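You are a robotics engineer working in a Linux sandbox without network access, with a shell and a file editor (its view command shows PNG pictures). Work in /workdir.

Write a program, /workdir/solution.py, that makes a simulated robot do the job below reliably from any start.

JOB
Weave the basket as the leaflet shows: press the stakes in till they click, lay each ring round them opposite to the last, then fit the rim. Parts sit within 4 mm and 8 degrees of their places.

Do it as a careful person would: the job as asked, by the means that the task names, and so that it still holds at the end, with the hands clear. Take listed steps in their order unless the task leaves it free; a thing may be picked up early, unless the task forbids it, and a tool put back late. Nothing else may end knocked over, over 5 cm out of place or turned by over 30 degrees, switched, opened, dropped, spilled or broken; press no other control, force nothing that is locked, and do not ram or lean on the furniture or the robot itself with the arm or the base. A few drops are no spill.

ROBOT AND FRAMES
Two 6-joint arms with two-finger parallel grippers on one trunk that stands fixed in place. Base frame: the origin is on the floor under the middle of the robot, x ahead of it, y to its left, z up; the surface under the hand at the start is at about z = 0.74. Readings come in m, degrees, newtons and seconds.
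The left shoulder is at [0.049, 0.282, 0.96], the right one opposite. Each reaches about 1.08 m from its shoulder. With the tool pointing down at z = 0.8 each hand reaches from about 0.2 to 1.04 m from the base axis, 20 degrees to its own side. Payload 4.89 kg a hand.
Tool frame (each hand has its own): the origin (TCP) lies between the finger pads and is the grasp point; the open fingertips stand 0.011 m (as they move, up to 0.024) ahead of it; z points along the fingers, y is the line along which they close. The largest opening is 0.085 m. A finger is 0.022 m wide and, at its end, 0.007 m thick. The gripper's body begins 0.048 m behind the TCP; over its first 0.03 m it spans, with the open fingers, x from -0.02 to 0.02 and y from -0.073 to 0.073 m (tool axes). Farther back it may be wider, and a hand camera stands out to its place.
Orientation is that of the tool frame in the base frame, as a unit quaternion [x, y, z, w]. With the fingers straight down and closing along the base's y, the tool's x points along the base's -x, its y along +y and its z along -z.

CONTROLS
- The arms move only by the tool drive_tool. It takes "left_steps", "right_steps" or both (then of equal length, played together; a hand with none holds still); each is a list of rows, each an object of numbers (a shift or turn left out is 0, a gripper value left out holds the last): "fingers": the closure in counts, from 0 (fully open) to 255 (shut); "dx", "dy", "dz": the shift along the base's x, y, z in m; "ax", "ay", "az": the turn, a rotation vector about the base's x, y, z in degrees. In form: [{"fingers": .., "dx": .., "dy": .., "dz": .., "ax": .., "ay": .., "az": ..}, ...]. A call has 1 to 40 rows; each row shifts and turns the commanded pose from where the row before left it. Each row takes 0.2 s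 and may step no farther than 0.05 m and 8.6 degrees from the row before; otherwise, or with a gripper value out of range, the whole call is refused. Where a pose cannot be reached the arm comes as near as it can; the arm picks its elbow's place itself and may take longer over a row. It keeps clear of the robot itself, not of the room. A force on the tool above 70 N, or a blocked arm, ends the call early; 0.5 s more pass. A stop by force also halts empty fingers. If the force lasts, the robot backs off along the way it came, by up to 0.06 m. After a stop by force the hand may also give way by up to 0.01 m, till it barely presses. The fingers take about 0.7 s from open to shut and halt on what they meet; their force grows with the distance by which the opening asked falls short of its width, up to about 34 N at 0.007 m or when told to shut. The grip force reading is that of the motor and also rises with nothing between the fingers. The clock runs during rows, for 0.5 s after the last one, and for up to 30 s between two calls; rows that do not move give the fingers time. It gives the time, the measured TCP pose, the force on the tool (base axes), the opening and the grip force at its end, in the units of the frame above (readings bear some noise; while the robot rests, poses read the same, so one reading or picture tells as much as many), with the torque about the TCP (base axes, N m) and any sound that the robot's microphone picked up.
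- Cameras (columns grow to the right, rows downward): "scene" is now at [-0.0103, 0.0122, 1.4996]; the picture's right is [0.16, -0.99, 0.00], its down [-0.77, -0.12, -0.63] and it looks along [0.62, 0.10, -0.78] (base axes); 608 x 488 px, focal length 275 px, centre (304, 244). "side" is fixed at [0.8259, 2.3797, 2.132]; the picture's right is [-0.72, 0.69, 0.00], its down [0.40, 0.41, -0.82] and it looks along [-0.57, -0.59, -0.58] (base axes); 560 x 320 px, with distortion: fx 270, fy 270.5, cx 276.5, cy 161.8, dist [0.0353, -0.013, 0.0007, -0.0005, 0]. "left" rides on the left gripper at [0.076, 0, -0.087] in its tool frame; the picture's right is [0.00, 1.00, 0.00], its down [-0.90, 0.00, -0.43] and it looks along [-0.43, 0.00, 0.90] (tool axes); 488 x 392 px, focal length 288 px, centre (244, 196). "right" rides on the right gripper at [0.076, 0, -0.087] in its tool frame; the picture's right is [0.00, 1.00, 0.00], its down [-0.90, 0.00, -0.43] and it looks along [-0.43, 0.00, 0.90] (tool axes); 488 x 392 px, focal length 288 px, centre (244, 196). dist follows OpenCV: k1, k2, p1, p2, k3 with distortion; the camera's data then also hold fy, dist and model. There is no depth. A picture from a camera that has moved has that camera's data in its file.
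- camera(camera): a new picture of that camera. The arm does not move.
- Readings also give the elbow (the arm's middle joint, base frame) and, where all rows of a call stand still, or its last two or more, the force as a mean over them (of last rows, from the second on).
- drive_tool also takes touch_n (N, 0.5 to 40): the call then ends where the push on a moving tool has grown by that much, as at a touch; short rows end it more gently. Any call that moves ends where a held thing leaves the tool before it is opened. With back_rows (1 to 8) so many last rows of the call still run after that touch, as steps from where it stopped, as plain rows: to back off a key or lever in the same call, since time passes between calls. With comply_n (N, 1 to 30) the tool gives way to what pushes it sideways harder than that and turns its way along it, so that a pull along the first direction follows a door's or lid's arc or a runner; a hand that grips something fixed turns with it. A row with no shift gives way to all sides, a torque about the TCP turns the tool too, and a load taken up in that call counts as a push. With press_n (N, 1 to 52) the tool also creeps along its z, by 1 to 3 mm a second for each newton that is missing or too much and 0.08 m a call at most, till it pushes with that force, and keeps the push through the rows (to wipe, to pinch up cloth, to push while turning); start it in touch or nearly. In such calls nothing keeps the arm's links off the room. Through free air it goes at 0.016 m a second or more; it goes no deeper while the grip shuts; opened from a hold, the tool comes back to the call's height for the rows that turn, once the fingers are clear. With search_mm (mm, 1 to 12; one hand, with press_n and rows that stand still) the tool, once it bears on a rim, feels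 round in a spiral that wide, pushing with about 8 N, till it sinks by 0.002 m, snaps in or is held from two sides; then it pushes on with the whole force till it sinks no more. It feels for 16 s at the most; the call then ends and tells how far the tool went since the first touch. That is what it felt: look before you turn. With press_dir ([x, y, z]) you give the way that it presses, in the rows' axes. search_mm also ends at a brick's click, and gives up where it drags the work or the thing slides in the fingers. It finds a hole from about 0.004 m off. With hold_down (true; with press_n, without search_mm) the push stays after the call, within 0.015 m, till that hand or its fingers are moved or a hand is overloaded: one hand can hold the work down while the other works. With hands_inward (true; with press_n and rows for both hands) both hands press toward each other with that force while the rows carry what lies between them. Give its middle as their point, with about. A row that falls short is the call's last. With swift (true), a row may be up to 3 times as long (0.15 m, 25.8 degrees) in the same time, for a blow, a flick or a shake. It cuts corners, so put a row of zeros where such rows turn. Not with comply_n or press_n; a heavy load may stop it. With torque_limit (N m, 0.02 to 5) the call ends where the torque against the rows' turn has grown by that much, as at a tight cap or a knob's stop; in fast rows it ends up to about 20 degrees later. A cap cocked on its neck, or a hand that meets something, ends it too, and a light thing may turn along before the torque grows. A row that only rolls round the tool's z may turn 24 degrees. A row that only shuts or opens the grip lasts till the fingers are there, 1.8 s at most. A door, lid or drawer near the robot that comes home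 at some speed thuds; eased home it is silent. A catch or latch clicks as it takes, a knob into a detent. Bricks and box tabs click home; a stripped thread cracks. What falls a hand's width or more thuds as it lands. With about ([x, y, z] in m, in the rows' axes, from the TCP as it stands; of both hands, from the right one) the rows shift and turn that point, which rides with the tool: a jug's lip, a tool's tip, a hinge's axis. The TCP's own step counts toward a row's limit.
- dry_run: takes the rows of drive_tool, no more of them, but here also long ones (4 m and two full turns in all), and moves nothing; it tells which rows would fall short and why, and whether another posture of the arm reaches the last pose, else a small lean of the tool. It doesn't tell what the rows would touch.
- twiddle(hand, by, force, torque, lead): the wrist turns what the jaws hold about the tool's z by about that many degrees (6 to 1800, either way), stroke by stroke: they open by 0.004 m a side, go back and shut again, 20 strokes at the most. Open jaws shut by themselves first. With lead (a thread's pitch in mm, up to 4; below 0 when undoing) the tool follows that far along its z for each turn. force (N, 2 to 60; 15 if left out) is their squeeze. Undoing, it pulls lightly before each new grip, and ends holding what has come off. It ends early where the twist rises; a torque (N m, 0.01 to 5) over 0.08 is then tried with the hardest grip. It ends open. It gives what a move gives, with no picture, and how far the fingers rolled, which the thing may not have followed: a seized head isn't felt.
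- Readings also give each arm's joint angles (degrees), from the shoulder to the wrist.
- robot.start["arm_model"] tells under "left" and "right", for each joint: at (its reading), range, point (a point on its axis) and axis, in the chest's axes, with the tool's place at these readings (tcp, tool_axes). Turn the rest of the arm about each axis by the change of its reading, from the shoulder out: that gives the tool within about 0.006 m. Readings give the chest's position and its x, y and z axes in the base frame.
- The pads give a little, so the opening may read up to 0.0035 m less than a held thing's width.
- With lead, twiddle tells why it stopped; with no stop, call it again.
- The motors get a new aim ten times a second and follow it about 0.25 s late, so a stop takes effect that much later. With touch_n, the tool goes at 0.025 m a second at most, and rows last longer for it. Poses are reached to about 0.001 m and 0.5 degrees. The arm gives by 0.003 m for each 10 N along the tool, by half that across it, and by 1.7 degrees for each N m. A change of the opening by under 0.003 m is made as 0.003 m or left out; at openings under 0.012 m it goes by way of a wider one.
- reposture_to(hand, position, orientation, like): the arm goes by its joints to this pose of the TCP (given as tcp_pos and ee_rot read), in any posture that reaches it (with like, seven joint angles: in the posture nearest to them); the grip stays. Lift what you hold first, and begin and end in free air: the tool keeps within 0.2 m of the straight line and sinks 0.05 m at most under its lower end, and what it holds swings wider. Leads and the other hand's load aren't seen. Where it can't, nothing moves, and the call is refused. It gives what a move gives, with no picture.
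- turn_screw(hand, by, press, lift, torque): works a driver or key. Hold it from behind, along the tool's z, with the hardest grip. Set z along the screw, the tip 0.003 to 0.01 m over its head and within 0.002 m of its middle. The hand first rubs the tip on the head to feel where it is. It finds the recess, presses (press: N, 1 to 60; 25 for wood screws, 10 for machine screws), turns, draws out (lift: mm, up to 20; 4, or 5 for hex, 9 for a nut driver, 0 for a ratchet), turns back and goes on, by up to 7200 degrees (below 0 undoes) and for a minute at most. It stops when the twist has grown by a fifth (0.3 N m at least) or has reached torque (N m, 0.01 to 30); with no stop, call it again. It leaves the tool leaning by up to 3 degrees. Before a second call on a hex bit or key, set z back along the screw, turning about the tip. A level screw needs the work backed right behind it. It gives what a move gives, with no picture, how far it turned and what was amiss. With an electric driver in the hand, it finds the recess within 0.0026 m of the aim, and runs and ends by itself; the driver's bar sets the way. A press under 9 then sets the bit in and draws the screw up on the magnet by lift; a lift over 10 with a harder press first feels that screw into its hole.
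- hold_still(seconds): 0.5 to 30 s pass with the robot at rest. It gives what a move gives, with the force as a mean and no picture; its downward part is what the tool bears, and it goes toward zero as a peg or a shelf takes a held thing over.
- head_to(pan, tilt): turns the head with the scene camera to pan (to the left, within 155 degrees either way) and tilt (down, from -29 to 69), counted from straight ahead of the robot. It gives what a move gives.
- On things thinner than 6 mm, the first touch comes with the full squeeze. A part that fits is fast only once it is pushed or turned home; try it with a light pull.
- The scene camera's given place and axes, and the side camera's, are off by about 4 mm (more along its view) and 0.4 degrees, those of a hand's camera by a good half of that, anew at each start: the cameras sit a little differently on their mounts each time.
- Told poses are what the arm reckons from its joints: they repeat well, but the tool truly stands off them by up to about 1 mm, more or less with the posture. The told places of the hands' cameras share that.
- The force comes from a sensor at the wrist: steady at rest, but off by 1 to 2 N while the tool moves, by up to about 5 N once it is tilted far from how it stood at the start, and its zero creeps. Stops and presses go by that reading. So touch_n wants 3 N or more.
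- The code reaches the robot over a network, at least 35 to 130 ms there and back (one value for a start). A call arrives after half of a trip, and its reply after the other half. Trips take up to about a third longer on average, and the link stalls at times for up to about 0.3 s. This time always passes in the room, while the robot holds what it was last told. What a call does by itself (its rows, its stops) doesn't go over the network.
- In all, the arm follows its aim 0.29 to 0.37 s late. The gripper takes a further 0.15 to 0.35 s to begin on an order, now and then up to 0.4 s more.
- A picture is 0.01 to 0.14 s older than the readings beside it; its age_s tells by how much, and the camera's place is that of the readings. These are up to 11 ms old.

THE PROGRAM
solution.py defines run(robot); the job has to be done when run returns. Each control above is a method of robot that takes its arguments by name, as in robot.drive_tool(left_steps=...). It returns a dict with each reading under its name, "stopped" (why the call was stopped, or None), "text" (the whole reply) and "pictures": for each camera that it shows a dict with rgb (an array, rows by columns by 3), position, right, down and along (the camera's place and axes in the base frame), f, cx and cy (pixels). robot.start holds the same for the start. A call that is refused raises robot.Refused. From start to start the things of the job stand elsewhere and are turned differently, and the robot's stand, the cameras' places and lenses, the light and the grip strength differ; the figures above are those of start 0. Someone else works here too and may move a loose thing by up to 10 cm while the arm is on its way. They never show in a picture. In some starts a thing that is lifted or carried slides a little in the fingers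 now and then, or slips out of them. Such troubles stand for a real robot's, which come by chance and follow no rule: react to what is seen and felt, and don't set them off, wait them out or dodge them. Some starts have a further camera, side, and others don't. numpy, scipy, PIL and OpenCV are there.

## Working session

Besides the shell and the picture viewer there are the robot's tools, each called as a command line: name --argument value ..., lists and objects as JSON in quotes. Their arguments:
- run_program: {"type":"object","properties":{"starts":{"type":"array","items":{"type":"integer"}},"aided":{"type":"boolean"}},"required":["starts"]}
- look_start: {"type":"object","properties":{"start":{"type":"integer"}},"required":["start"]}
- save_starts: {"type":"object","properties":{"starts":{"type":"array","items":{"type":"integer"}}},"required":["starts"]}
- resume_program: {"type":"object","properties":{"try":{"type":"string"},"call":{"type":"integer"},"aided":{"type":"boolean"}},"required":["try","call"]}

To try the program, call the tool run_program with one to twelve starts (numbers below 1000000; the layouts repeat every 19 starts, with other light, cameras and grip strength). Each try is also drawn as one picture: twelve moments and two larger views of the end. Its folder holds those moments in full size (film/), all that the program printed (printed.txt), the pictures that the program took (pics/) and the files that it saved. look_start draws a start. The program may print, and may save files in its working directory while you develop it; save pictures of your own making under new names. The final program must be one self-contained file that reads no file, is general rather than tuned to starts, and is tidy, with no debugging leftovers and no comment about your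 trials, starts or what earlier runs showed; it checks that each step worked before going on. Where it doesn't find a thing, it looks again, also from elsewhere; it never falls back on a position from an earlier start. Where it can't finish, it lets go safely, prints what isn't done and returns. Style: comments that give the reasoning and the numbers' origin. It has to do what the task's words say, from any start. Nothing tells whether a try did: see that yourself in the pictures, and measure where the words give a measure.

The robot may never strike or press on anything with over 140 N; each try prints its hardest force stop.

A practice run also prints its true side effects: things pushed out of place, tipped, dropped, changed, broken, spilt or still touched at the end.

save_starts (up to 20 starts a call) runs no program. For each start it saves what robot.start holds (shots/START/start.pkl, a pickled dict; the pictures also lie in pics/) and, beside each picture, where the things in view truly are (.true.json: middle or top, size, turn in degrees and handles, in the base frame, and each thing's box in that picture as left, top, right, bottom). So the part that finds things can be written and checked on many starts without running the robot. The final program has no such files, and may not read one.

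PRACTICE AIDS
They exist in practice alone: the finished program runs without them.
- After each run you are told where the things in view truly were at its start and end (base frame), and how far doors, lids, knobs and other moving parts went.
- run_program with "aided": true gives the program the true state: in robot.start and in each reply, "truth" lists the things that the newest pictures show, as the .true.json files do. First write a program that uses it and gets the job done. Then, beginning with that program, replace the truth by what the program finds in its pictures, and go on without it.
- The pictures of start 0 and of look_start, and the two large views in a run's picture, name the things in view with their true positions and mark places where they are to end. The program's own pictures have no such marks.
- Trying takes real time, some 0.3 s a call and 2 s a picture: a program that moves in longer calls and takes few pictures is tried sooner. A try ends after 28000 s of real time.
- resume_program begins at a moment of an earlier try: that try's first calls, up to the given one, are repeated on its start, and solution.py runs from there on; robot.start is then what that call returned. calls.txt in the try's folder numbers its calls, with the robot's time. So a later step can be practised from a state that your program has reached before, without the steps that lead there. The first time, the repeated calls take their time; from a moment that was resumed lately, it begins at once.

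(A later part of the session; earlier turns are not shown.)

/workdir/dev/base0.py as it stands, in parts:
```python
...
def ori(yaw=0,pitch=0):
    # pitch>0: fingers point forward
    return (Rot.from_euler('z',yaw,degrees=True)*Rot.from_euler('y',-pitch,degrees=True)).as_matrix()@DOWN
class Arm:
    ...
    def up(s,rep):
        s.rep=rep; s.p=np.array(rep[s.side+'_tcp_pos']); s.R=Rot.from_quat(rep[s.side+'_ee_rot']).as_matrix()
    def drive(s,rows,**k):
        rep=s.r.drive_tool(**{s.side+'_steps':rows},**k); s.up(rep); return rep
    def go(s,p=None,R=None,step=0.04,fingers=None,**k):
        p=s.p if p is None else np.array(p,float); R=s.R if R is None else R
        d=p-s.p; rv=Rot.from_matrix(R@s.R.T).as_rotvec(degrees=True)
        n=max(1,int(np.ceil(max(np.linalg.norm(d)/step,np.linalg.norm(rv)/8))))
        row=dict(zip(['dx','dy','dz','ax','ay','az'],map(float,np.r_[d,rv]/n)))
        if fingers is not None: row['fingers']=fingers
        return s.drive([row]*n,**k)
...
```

run_program --starts '[0]' --aided true

```text
start 0: the program ran to its end; ended at 44 s after 39 calls; force stops 0; side effects: none; picture: runs/002_start0/film.png
truly, at the start (base frame, m): orange wavy ring middle [0.413, 0.153, 0.745], turned -90.0 degrees; orange wavy ring middle [0.54, -0.148, 0.745], turned -45.0 degrees; white wavy ring middle [0.708, 0.388, 0.745], turned -82.0 degrees; green wavy ring middle [0.66, -0.022, 0.745], turned -52.0 degrees; green wavy ring middle [0.505, -0.016, 0.745], turned -96.0 degrees; white wavy ring middle [0.531, 0.283, 0.745], turned -3.0 degrees; orange wavy ring middle [0.66, -0.147, 0.745], turned -97.0 degrees; orange wavy ring middle [0.66, 0.257, 0.745], turned -45.0 degrees; basket rim middle [0.76, 0.117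, 0.744], turned -80.0 degrees; rolled paper stake middle [0.758, -0.038, 0.802], turned 90.0 degrees; rolled paper stake middle [0.758, -0.078, 0.802], turned 90.0 degrees; rolled paper stake middle [0.758, -0.118, 0.802], turned 90.0 degrees; rolled paper stake middle [0.758, -0.158, 0.801], turned 90.0 degrees; rolled paper stake middle [0.802, -0.038, 0.802], turned 90.0 degrees; rolled paper stake middle [0.802, -0.077, 0.802], turned 90.0 degrees; rolled paper stake middle [0.802, -0.117, 0.802], turned 90.0 degrees
truly, at the end (base frame, m): orange wavy ring middle [0.413, 0.153, 0.745], turned -90.0 degrees; orange wavy ring middle [0.54, -0.148, 0.745], turned -45.0 degrees; white wavy ring middle [0.708, 0.388, 0.745], turned -82.0 degrees; green wavy ring middle [0.66, -0.022, 0.745], turned -52.0 degrees; green wavy ring middle [0.505, -0.016, 0.745], turned -96.0 degrees; white wavy ring middle [0.531, 0.283, 0.745], turned -3.0 degrees; orange wavy ring middle [0.66, -0.147, 0.745], turned -97.0 degrees; orange wavy ring middle [0.66, 0.257, 0.745], turned -45.0 degrees; basket rim middle [0.76, 0.117, 0.744], turned -80.0 degrees; rolled paper stake middle [0.758, -0.038, 0.802], turned 90.0 degrees; rolled paper stake middle [0.758, -0.078, 0.802], turned 90.0 degrees; rolled paper stake middle [0.758, -0.118, 0.802], turned 90.0 degrees; rolled paper stake middle [0.758, -0.158, 0.801], turned 90.0 degrees; rolled paper stake middle [0.802, -0.038, 0.802], turned 90.0 degrees; rolled paper stake middle [0.802, -0.077, 0.802], turned 90.0 degrees; rolled paper stake middle [0.802, -0.117, 0.802], turned 90.0 degrees
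.746, 0.857]}, {'name': 'rolled paper stake', 'centre': [0.802, -0.117, 0.802], 'size': [0.007, 0.007, 0.111], 'yaw': 90.0, 'tilt': 0, 'foot_top_z': [0.746, 0.857]}]
t: 1.6
left_tcp_pos: [0.5418, 0.2482, 1.051]
left_ee_rot: [0.0, 1.0, 0.0, 0.001]
left_ft_force: [0.0, -0.1, -0.1]
left_mean force: [-0.01, -0.04, -0.15]
left_moment: [0.0, 0.0, 0.0]
left_grip_width: 0.0853
left_grasp_force: 0.0
left_joint angles: [4.5, 1.7, 0.0, 101.9, 103.7, 90.0, 4.5]
left_elbow: [0.072, 0.4119, 1.385]
right_tcp_pos: [0.6087, -0.2933, 1.0064]
right_ee_rot: [-0.002, 1.0, 0.001, 0.001]
right_ft_force: [-0.1, -0.1, -0.1]
right_mean force: [0.0, -0.01, -0.01]
right_moment: [0.02, -0.01, 0.0]
right_grip_width: 0.0853
right_grasp_force: 0.1
right_joint angles: [-0.8, 10.4, 0.0, 98.9, 109.4, 89.9, -1.0]
right_elbow: [0.137, -0.414, 1.3781]
left joints allow a turn about the tool's z of: [180.0, -170.0]
chest position: [-0.0002, 0.0, 0.9597]
chest axes: [[1.0, 0.0, 0.0], [0.0, 1.0, 0.0], [0.0, 0.0, 1.0]]
head pan, tilt: [9.2, 51.2]
dict_keys(['stopped', 'text', 't', 'left_tcp_pos', 'left_ee_rot', 'left_ft_force', 'left_mean force', 'left_moment', 'left_grip_width', 'left_grasp_force', 'left_joint angles', 'left_elbow', 'right_tcp_pos', 'right_ee_rot', 'right_ft_force', 'right_mean force', 'right_moment', 'right_grip_width', 'right_grasp_force', 'right_joint angles', 'right_elbow', "left joints allow a turn about the tool's z of", 'chest position', 'chest axes', 'head pan, tilt', 'truth', 'pictures']) []
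look [0.731 0.09  0.987] [0.7307 0.09   0.9867] None
taken dict_keys(['stopped', 'text', 'taken', 'truth', 'pictures'])
look [0.862 0.23  1.006] [0.8632 0.2305 1.0057] None
look [0.862 0.11  1.006] [0.8621 0.109  1.0065] None
look [ 0.862 -0.01   1.006] [ 0.8626 -0.0099  1.0065] None
look [0.838 0.23  0.926] [0.8376 0.2307 0.9258] None
look [0.838 0.11  0.926] [0.8382 0.1095 0.926 ] None
look [ 0.838 -0.01   0.926] [ 0.838  -0.0099  0.9257] None
look [0.79  0.23  0.906] [0.791  0.2304 0.9058] None
look [0.79  0.11  0.906] [0.7899 0.1097 0.9054] None
look [ 0.79  -0.01   0.906] [ 0.79   -0.0105  0.9049] None
look [0.629 0.119 0.829] [0.6288 0.1192 0.8284] None
look [0.543 0.119 0.846] [0.5427 0.1189 0.8466] None
look [0.763 0.117 0.812] [0.7627 0.1165 0.8116] None
look [0.562 0.283 0.804] [0.5617 0.2838 0.8035] None
look [0.511 0.283 0.808] [0.511  0.2829 0.8089] None
look [ 0.708 -0.09   0.907] [ 0.7074 -0.0893  0.9078] None
look [ 0.779 -0.09   0.926] [ 0.7789 -0.0908  0.9256] None
```

```bash
cd /workdir; ls runs/002_start0 runs/002_start0/pics; head -c 1500 runs/002_start0/calls.txt; cat > dev/mont.py <<'EOF'
import sys
from PIL import Image, ImageDraw
def mont(files,out,cols=3,scale=1.0,crop=None):
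    ims=[Image.open(f).convert('RGB') for f in files]
    if crop: ims=[i.crop(crop) for i in ims]
    w=int(max(i.width for i in ims)*scale);h=int(max(i.height for i in ims)*scale)
    M=Image.new('RGB',(w*min(cols,len(ims)),h*((len(ims)+cols-1)//cols)))
    for j,im in enumerate(ims):
        im=im.resize((int(im.width*scale),int(im.height*scale)),Image.BICUBIC)
        ImageDraw.Draw(im).text((2,2),'/'.join(files[j].split('/')[-3:]).replace('/pics','').replace('.png',''),fill=(0,255,255))
        M.paste(im,((j%cols)*w,(j//cols)*h))
    M.save(out)
if __name__=='__main__':
    a=sys.argv[1:]; crop=None
    if ',' in a[2]: crop=tuple(map(int,a.pop(2).split(',')))
    mont(a[2:],'/workdir/v/m.png',int(a[0]),float(a[1]),crop)
EOF
F=(runs/002_start0/pics/*left.png); python3 dev/mont.py 3 1.3 ${F[@]:2:9}
```

```text
runs/002_start0:
calls.txt
film
film.png
pics
printed.txt
solution.py

runs/002_start0/pics:
000_left.json
000_left.png
000_right.json
000_right.png
000_scene.json
000_scene.png
000_side.json
000_side.png
003_left.json
003_left.png
006_left.json
006_left.png
008_left.json
008_left.png
010_left.json
010_left.png
013_left.json
013_left.png
015_left.json
015_left.png
017_left.json
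017_left.png
020_left.json
020_left.png
022_left.json
022_left.png
024_left.json
024_left.png
028_left.json
028_left.png
030_left.json
030_left.png
034_left.json
034_left.png
036_left.json
036_left.png
039_left.json
039_left.png
042_left.json
042_left.png
045_left.json
045_left.png
1 1.6 s drive_tool
2 3.8 s drive_tool
3 3.9 s camera
4 5.7 s drive_tool
5 5.8 s camera
6 7.6 s drive_tool
7 7.7 s camera
8 9.3 s drive_tool
9 9.4 s camera
10 11.6 s drive_tool
11 11.7 s camera
12 13.3 s drive_tool
13 13.4 s camera
14 14.8 s drive_tool
15 14.9 s camera
16 17.1 s drive_tool
17 17.2 s camera
18 18.8 s drive_tool
19 18.9 s camera
20 20.3 s drive_tool
21 20.5 s camera
22 22.5 s drive_tool
23 24.2 s drive_tool
24 24.6 s camera
25 26.8 s drive_tool
26 26.9 s camera
27 28.8 s drive_tool
28 30.8 s drive_tool
29 30.9 s camera
30 33.2 s drive_tool
31 33.3 s camera
32 35.3 s drive_tool
33 35.4 s camera
34 37.8 s drive_tool
35 39.8 s drive_tool
36 39.9 s camera
37 41.5 s drive_tool
38 41.6 s camera
39 43.8 s drive_tool
```

View /workdir/v/m.png

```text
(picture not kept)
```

```bash
cd /workdir; F=(runs/002_start0/pics/*left.png); python3 dev/mont.py 3 1.3 ${F[@]:11:4} ${F[@]:16:2}
python3 -c "
from PIL import Image
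a=Image.open('runs/002_start0/pics/015_left.png').rotate(180)
b=Image.open('runs/002_start0/pics/017_left.png').rotate(180)
M=Image.new('RGB',(1700,650))
M.paste(a.crop((130,245,230,365)).resize((540,650),Image.LANCZOS),(0,0))
M.paste(a.crop((185,10,285,120)).resize((580,640),Image.LANCZOS),(540,0))
M.paste(b.crop((130,10,230,120)).resize((580,640),Image.LANCZOS),(1120,0))
M.save('v/z.png')"
```

```text
(no output)
```

View /workdir/v/m.png

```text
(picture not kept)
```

View /workdir/v/z.png

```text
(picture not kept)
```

```bash
cd /workdir; cat > dev/u.py <<'EOF'
import json,numpy as np,cv2,glob
from PIL import Image
def load(f):
    c=json.load(open(f.replace('.png','.json')))
    c={k:(np.array(v) if isinstance(v,list) else v) for k,v in c.items()}
    c['rgb']=np.array(Image.open(f).convert('RGB')); return c
def ray(c,u,v):
    r=c['along']+c['right']*(u-c['cx'])/c['f']+c['down']*(v-c['cy'])/c['f']; return r/np.linalg.norm(r)
def proj(c,P):
    d=np.asarray(P)-c['position']; z=d@c['along']
    return np.stack([c['cx']+c['f']*(d@c['right'])/z,c['cy']+c['f']*(d@c['down'])/z],-1)
def ortho(c,cen,z,half,res,off=0.5):
    a=np.arange(-half,half+res/2,res); X,Y=np.meshgrid(cen[0]+a,cen[1]+a,indexing='ij')
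    uv=(proj(c,np.stack([X,Y,np.full_like(X,z)],-1))-off).astype(np.float32)
    return cv2.remap(c['rgb'],uv[...,0],uv[...,1],cv2.INTER_CUBIC)
def tri(rays):
    A=sum(np.eye(3)-np.outer(d,d) for o,d in rays); b=sum((np.eye(3)-np.outer(d,d))@o for o,d in rays)
    return np.linalg.solve(A,b)
EOF
cat > dev/m1.py <<'EOF'
from u import *
from scipy import ndimage as ni
D='/workdir/runs/002_start0/pics/'
a=load(D+'028_left.png'); b=load(D+'030_left.png')
A=[(316,185),(379,211),(405,273),(379,336),(317,361),(255,335),(229,273),(255,211)]
B=[(950,212),(1008,228),(1023,260),(997,286),(950,295),(905,286),(877,260),(893,228)]
H=np.array([tri([(a['position'],ray(a,(p[0]+.5)/1.3,(p[1]+.5)/1.3)),(b['position'],ray(b,(q[0]-634+.5)/1.3,(q[1]+.5)/1.3))]) for p,q in zip(A,B)])
print(H.round(4),H.mean(0),np.linalg.norm(H-H.mean(0),axis=1))
r=load(D+'036_left.png'); m=load(D+'034_left.png'); s=load(D+'045_left.png')
ims=[ortho(a,H.mean(0),H[:,2].mean(),.06,.0002),ortho(r,[.531,.283],.75,.06,.0002),ortho(m,[.76,.117],.748,.06,.0002)]
for im in ims:
    for k in range(0,601,50):
        cv2.line(im,(k,297),(k,303),(255,0,0)); cv2.line(im,(297,k),(303,k),(255,0,0))
Image.fromarray(np.hstack(ims)).save('/workdir/v/z.png')
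g=ortho(r,[.531,.283],.75,.06,.0002).mean(2)
mk=g>190; l,n=ni.label(mk); mk=l==np.argmax(np.bincount(l.ravel())[1:])+1
c=np.array(ni.center_of_mass(ni.binary_fill_holes(mk))); print('ring c',(c-300)*.2)
th=np.radians(np.arange(360)); rr=np.arange(100,280,.25)
V=ni.map_coordinates(mk.astype(float),[c[0]+np.outer(np.cos(th),rr),c[1]+np.outer(np.sin(th),rr)],order=1)>.5
ri=np.array([rr[v].min() for v in V])*.2; ro=np.array([rr[v].max() for v in V])*.2
for q in (ri,ro,(ri+ro)/2):
    F=np.fft.rfft(q)/360; print(q.min(),q.max(),F[0].real,[(k,round(2*abs(F[k]),2),round(-np.degrees(np.angle(F[k]))/k,1)) for k in (2,4,8,12)])
s2=load(D+'042_left.png')
for p,q in [((1460,658),(816,658)),((1692,657),(1067,656)),((1473,759),(842,733)),((1682,759),(1047,733)),((1434,727),(815,804)),((1710,727),(1063,804)),((1698,811),(1045,839))]:
    print(tri([(s['position'],ray(s,(p[0]-1268+.5)/1.3,(p[1]-509+.5)/1.3)),(s2['position'],ray(s2,(q[0]-634+.5)/1.3,(q[1]-509+.5)/1.3))]).round(4))
EOF
cd dev; python3 m1.py
```

```text
[[0.5664 0.1185 0.768 ]
 [0.5783 0.1472 0.7681]
 [0.6067 0.1591 0.7681]
 [0.6354 0.1473 0.7682]
 [0.6468 0.1186 0.7682]
 [0.6349 0.0905 0.7683]
 [0.6065 0.0782 0.7679]
 [0.5782 0.0905 0.768 ]] [0.60663366 0.11873826 0.76809232] [0.04027462 0.04014258 0.04032171 0.04056654 0.04017906 0.03989793
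 0.04053013 0.04013065]
ring c [-2.34138054 15.23179542]Traceback (most recent call last):
  File "/workdir/dev/m1.py", line 20, in <module>
    ri=np.array([rr[v].min() for v in V])*.2; ro=np.array([rr[v].max() for v in V])*.2
                 ~~~~~~~~~^^
    return umr_minimum(a, axis, None, out, keepdims, initial, where)
ValueError: zero-size array to reduction operation minimum which has no identity
```

View /workdir/v/z.png

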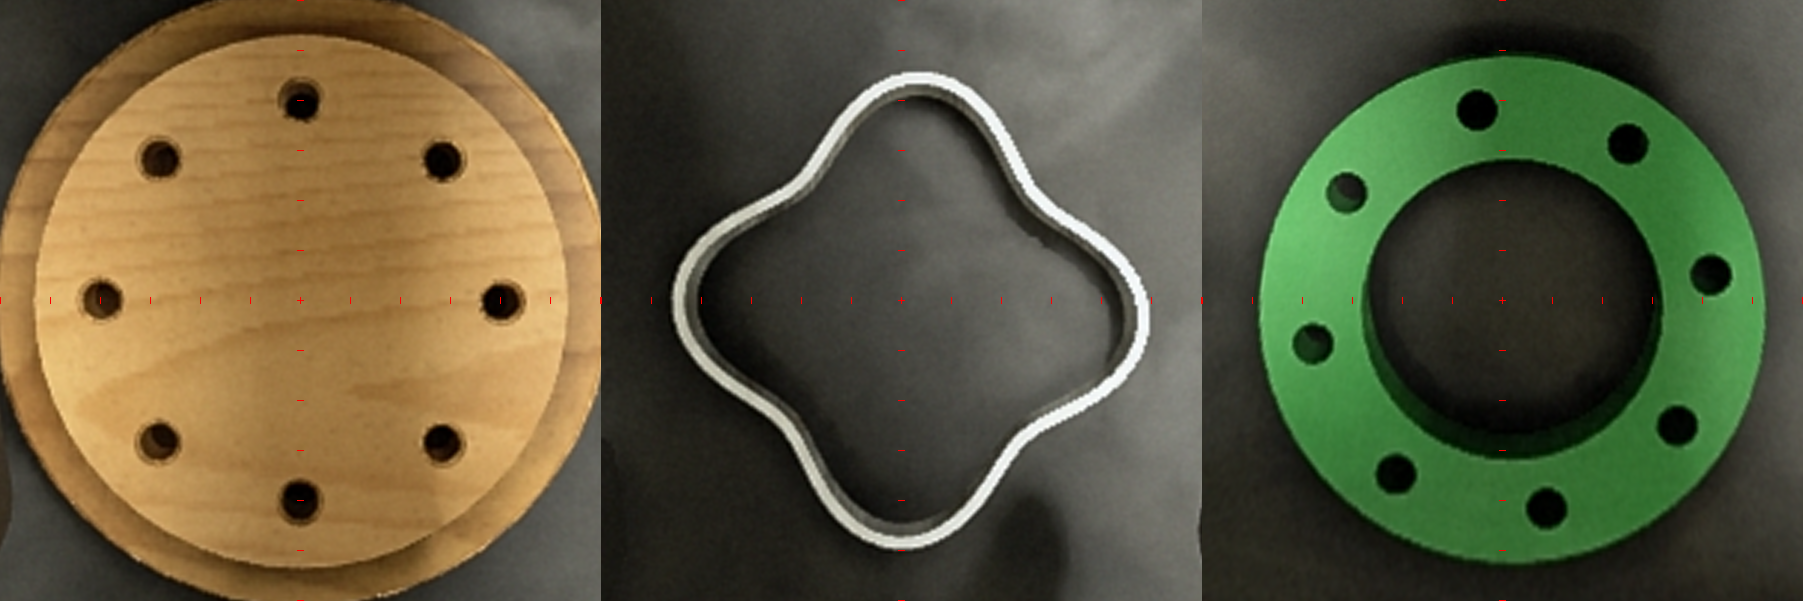

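```bash
cd /workdir/dev; sed -i 's/mk=g>190/mk=g>150/' m1.py; python3 m1.py; python3 - <<'EOF'
from u import *
ims=[]
for i in range(19):
    c=load(f'/workdir/shots/{i}/pics/000_left.png')
    T=json.load(open(f'/workdir/shots/{i}/pics/000_scene.true.json'))['things']
    st=np.array([t['centre'] for t in T if 'stake' in t['name']]).max(0)
    ims.append(ortho(c,[st[0]-.195,st[1]+.156],.768,.075,.0006))
ims.append(ims[0]*0)
Image.fromarray(np.vstack([np.hstack(ims[k:k+5]) for k in range(0,20,5)])).save('/workdir/v/z.png')
EOF
```

```text
[[0.5664 0.1185 0.768 ]
 [0.5783 0.1472 0.7681]
 [0.6067 0.1591 0.7681]
 [0.6354 0.1473 0.7682]
 [0.6468 0.1186 0.7682]
 [0.6349 0.0905 0.7683]
 [0.6065 0.0782 0.7679]
 [0.5782 0.0905 0.768 ]] [0.60663366 0.11873826 0.76809232] [0.04027462 0.04014258 0.04032171 0.04056654 0.04017906 0.03989793
 0.04053013 0.04013065]
ring c [1.90401568 2.121008  ]
32.5 45.900000000000006 38.97555555555556 [(2, np.float64(0.05), np.float64(-63.8)), (4, np.float64(6.35), np.float64(-3.2)), (8, np.float64(0.13), np.float64(-3.4)), (12, np.float64(0.01), np.float64(12.2))]
35.050000000000004 47.75 41.54472222222223 [(2, np.float64(0.02), np.float64(4.1)), (4, np.float64(6.26), np.float64(-3.2)), (8, np.float64(0.11), np.float64(18.5)), (12, np.float64(0.02), np.float64(-6.0))]
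33.8 46.775000000000006 40.260138888888896 [(2, np.float64(0.02), np.float64(-52.9)), (4, np.float64(6.3), np.float64(-3.2)), (8, np.float64(0.01), np.float64(-0.4)), (12, np.float64(0.01), np.float64(-8.1))]
[ 0.7451 -0.1702  0.7681]
[ 0.7457 -0.0213  0.7661]
[ 0.8167 -0.1721  0.767 ]
[ 0.8181 -0.019   0.766 ]
[ 0.759  -0.1565  0.8584]
[ 0.7598 -0.0358  0.8579]
[ 0.8036 -0.0355  0.8575]
```

View /workdir/v/z.png

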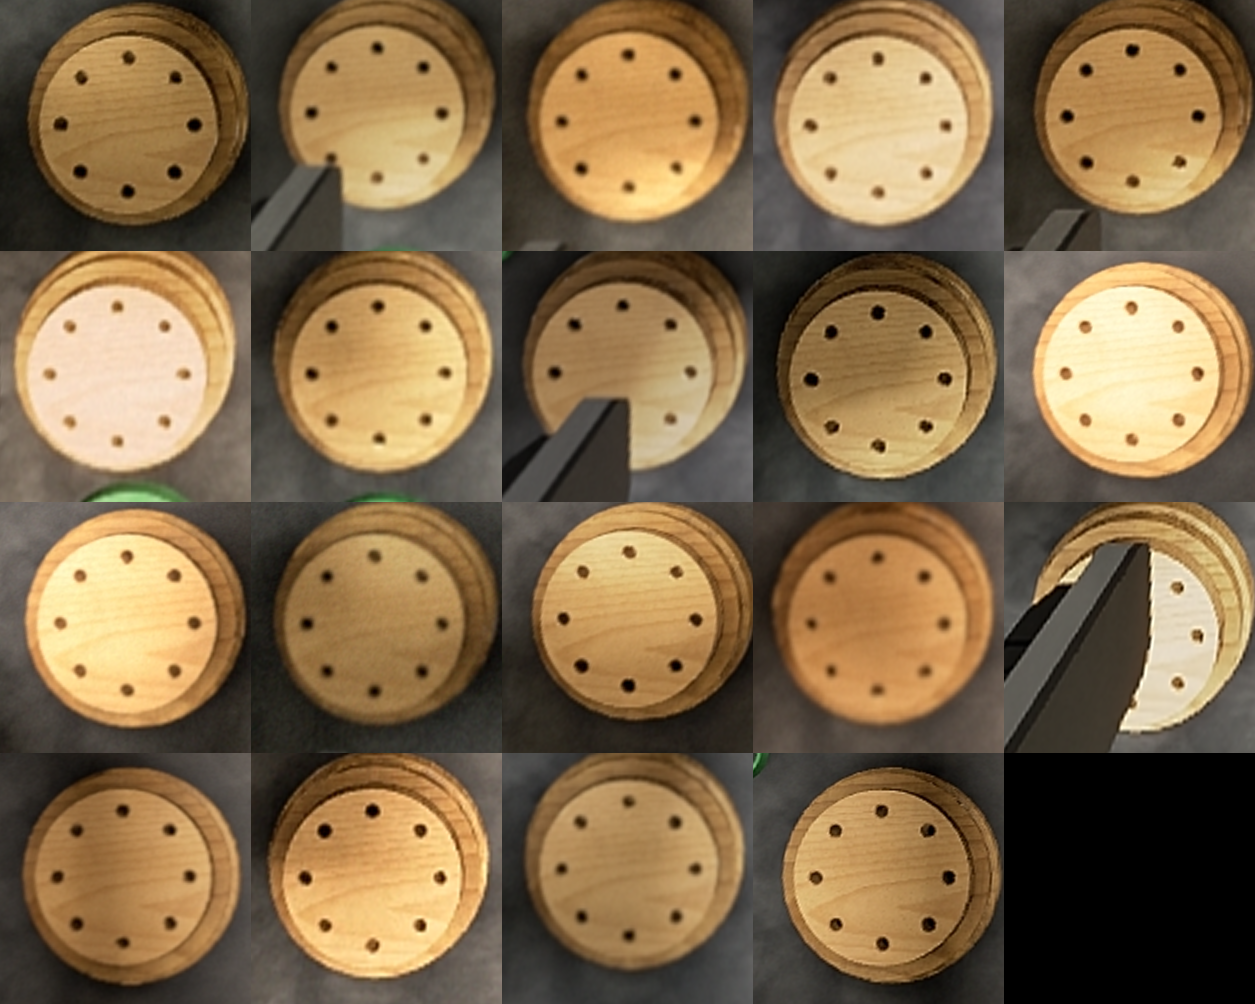

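```bash
cd /workdir
cat >> dev/base0.py <<'EOF'
    def say(s,tag):
        r=s.rep; k=s.side
        known=('left','right','chest','head','t','text','truth','pictures','stopped')
        ex={a:b for a,b in r.items() if not (a.startswith(known[:4]) or a in known)}
        print(tag,'t',r['t'],s.p,'F',r[k+'_ft_force'],'M',r[k+'_moment'],'w',r[k+'_grip_width'],r[k+'_grasp_force'],r['stopped'],ex)
EOF
cat dev/base0.py - > solution.py <<'EOF'
def stakes(rep,near):
    for t in rep['truth']:
        if np.hypot(t['centre'][0]-near[0],t['centre'][1]-near[1])<0.02: print('   ',t)
def run(robot):
    L=Arm(robot,'left'); R=Arm(robot,'right')
    L.go([0.45,0.45,1.05])
    R.go([0.758,-0.038,0.95],ori()); R.say('go')
    for i in range(2): R.up(robot.hold_still(seconds=0.5)); R.say('hold')
    R.drive([{'dx':-0.03}]*2); R.say('dx')
    R.drive([{'dx':0.03}]*2); R.say('back')
    R.drive([{'dx':0}]*2); R.say('still')
    for f in (50,100,150,200,230,255,180):
        R.drive([{'fingers':f}]); R.say(f'f{f}')
    R.go([0.758,-0.038,0.90],ori(),step=.02); R.say('above')
    R.go([0.758,-0.038,0.846],ori(),step=.01); R.say('down')
    robot.camera(camera='right')
    R.drive([{'fingers':255}]); R.say('grip')
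    R.go([0.758,-0.038,0.89],ori(),step=.01); R.say('up')
    stakes(robot.camera(camera='right'),R.p)
    R.go([0.645,0.117,0.89],ori(),step=.02); R.say('over')
    R.go([0.645,0.117,0.871],ori(),step=.005); R.say('hover')
    stakes(robot.camera(camera='right'),R.p)
    for i in range(14):
        rep=R.drive([{'dz':-0.002},{},{},{}]); R.say('in')
        if rep['right_ft_force'][2]>40: break
    print(rep['text'])
    stakes(robot.camera(camera='right'),R.p)
    R.drive([{'fingers':190}]); R.say('open')
    R.go(R.p+[0,0,0.06]);
    stakes(robot.camera(camera='right'),R.p)
EOF
```

```text
(no output)
```

run_program --starts '[0]' --aided true

```text
start 0: the program ran to its end; ended at 58 s after 41 calls; force stops 0; side effects: none; picture: runs/003_start0/film.png
truly, at the start (base frame, m): orange wavy ring middle [0.413, 0.153, 0.745], turned -90.0 degrees; orange wavy ring middle [0.54, -0.148, 0.745], turned -45.0 degrees; white wavy ring middle [0.708, 0.388, 0.745], turned -82.0 degrees; green wavy ring middle [0.66, -0.022, 0.745], turned -52.0 degrees; green wavy ring middle [0.505, -0.016, 0.745], turned -96.0 degrees; white wavy ring middle [0.531, 0.283, 0.745], turned -3.0 degrees; orange wavy ring middle [0.66, -0.147, 0.745], turned -97.0 degrees; orange wavy ring middle [0.66, 0.257, 0.745], turned -45.0 degrees; basket rim middle [0.76, 0.117, 0.744], turned -80.0 degrees; rolled paper stake middle [0.758, -0.038, 0.802], turned 90.0 degrees; rolled paper stake middle [0.758, -0.078, 0.802], turned 90.0 degrees; rolled paper stake middle [0.758, -0.118, 0.802], turned 90.0 degrees; rolled paper stake middle [0.758, -0.158, 0.801], turned 90.0 degrees; rolled paper stake middle [0.802, -0.038, 0.802], turned 90.0 degrees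; rolled paper stake middle [0.802, -0.077, 0.802], turned 90.0 degrees; rolled paper stake middle [0.802, -0.117, 0.802], turned 90.0 degrees
truly, at the end (base frame, m): orange wavy ring middle [0.413, 0.153, 0.745], turned -90.0 degrees; orange wavy ring middle [0.54, -0.148, 0.745], turned -45.0 degrees; white wavy ring middle [0.708, 0.388, 0.745], turned -82.0 degrees; green wavy ring middle [0.66, -0.022, 0.745], turned -52.0 degrees; green wavy ring middle [0.505, -0.016, 0.745], turned -96.0 degrees; white wavy ring middle [0.531, 0.283, 0.745], turned -3.0 degrees; orange wavy ring middle [0.66, -0.147, 0.745], turned -97.0 degrees; orange wavy ring middle [0.66, 0.257, 0.745], turned -45.0 degrees; basket rim middle [0.76, 0.117, 0.744], turned -80.0 degrees; rolled paper stake middle [0.646, 0.117, 0.812], turned 92.0 degrees; rolled paper stake middle [0.758, -0.078, 0.802], turned 90.0 degrees; rolled paper stake middle [0.758, -0.118, 0.802], turned 90.0 degrees; rolled paper stake middle [0.758, -0.158, 0.801], turned 90.0 degrees; rolled paper stake middle [0.802, -0.038, 0.802], turned 90.0 degrees; rolled paper stake middle [0.802, -0.077, 0.802], turned 90.0 degrees; rolled paper stake middle [0.802, -0.117, 0.802], turned 90.0 degrees
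.06, 0.03, -0.01] w 0.0069 33.3 None {}
in t 36.1 [0.6454 0.1173 0.8654] F [-0.3, 1.3, 0.8] M [-0.19, 0.01, -0.02] w 0.0069 32.8 None {}
in t 37.7 [0.6454 0.1173 0.8637] F [0.0, 1.0, 0.8] M [-0.15, 0.0, 0.01] w 0.0069 32.9 None {}
in t 39.3 [0.6453 0.1173 0.8615] F [0.1, 1.3, 0.9] M [-0.2, 0.02, 0.0] w 0.0069 32.8 None {}
in t 40.9 [0.6453 0.1173 0.8595] F [-0.2, 1.2, 1.0] M [-0.15, -0.01, 0.0] w 0.0069 32.8 None {}
in t 42.5 [0.6453 0.1173 0.8575] F [-0.1, 1.2, 1.2] M [-0.17, -0.01, 0.0] w 0.0069 33.3 None {}
in t 44.0 [0.6454 0.1175 0.8574] F [-0.1, 1.1, 4.7] M [-0.18, 0.07, 0.0] w 0.0069 33.2 None {}
in t 45.6 [0.6455 0.1177 0.8563] F [-0.6, 0.1, 7.0] M [-0.13, 0.11, 0.01] w 0.0069 33.7 None {'heard': 'snap'}
in t 47.2 [0.6455 0.1178 0.8563] F [-1.3, -0.6, 11.0] M [-0.14, 0.12, 0.01] w 0.0069 33.5 None {}
in t 48.8 [0.6456 0.1178 0.8563] F [-2.1, -1.5, 14.6] M [-0.13, 0.16, 0.01] w 0.0069 33.3 None {}
in t 50.4 [0.6456 0.1178 0.8563] F [-2.8, -2.1, 18.3] M [-0.16, 0.2, 0.02] w 0.0069 33.2 None {}
in t 52.0 [0.6457 0.1177 0.8562] F [-3.8, -0.5, 21.9] M [-0.16, 0.16, 0.01] w 0.0069 33.3 None {}
in t 53.6 [0.6461 0.1178 0.855 ] F [-3.6, -2.4, 23.0] M [-0.21, 0.06, -0.01] w 0.0069 33.0 None {}
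t: 53.6
left_tcp_pos: [0.449, 0.4492, 1.0502]
left_ee_rot: [0.0, 1.0, 0.001, 0.001]
left_ft_force: [-0.2, 0.1, 0.3]
left_mean force: [-0.2, 0.15, 0.26]
left_moment: [-0.03, -0.01, 0.01]
left_grip_width: 0.0853
left_grasp_force: 0.1
left_joint angles: [-24.4, -16.1, 0.0, 117.4, 101.4, 90.0, -24.4]
left_elbow: [-0.0441, 0.365, 1.368]
right_tcp_pos: [0.6461, 0.1178, 0.855]
right_ee_rot: [0.0, 1.0, 0.002, 0.003]
right_ft_force: [-3.6, -2.4, 23.0]
right_mean force: [-3.54, -2.55, 23.21]
right_moment: [-0.21, 0.06, -0.01]
right_grip_width: 0.0069
right_grasp_force: 33.0
right_joint angles: [32.8, 48.6, 0.0, 63.0, 112.0, 90.0, 32.8]
right_elbow: [0.324, -0.2409, 1.2411]
right joints allow a turn about the tool's z of: [140.0, -200.0]
chest position: [-0.0007, -0.0001, 0.9597]
chest axes: [[1.0, 0.0, 0.0006], [0.0, 1.0, 0.0002], [-0.0006, -0.0002, 1.0]]
head pan, tilt: [9.2, 51.2]
    {'name': 'rolled paper stake', 'centre': [0.646, 0.117, 0.812], 'size': [0.007, 0.007, 0.111], 'yaw': 91.0, 'tilt': 0, 'foot_top_z': [0.756, 0.867]}
open t 56.3 [0.6461 0.1178 0.855 ] F [-0.1, 0.5, 1.0] M [-0.06, -0.03, 0.0] w 0.022 0.0 None {}
    {'name': 'rolled paper stake', 'centre': [0.646, 0.117, 0.812], 'size': [0.007, 0.007, 0.111], 'yaw': 92.0, 'tilt': 0, 'foot_top_z': [0.756, 0.867]}
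```

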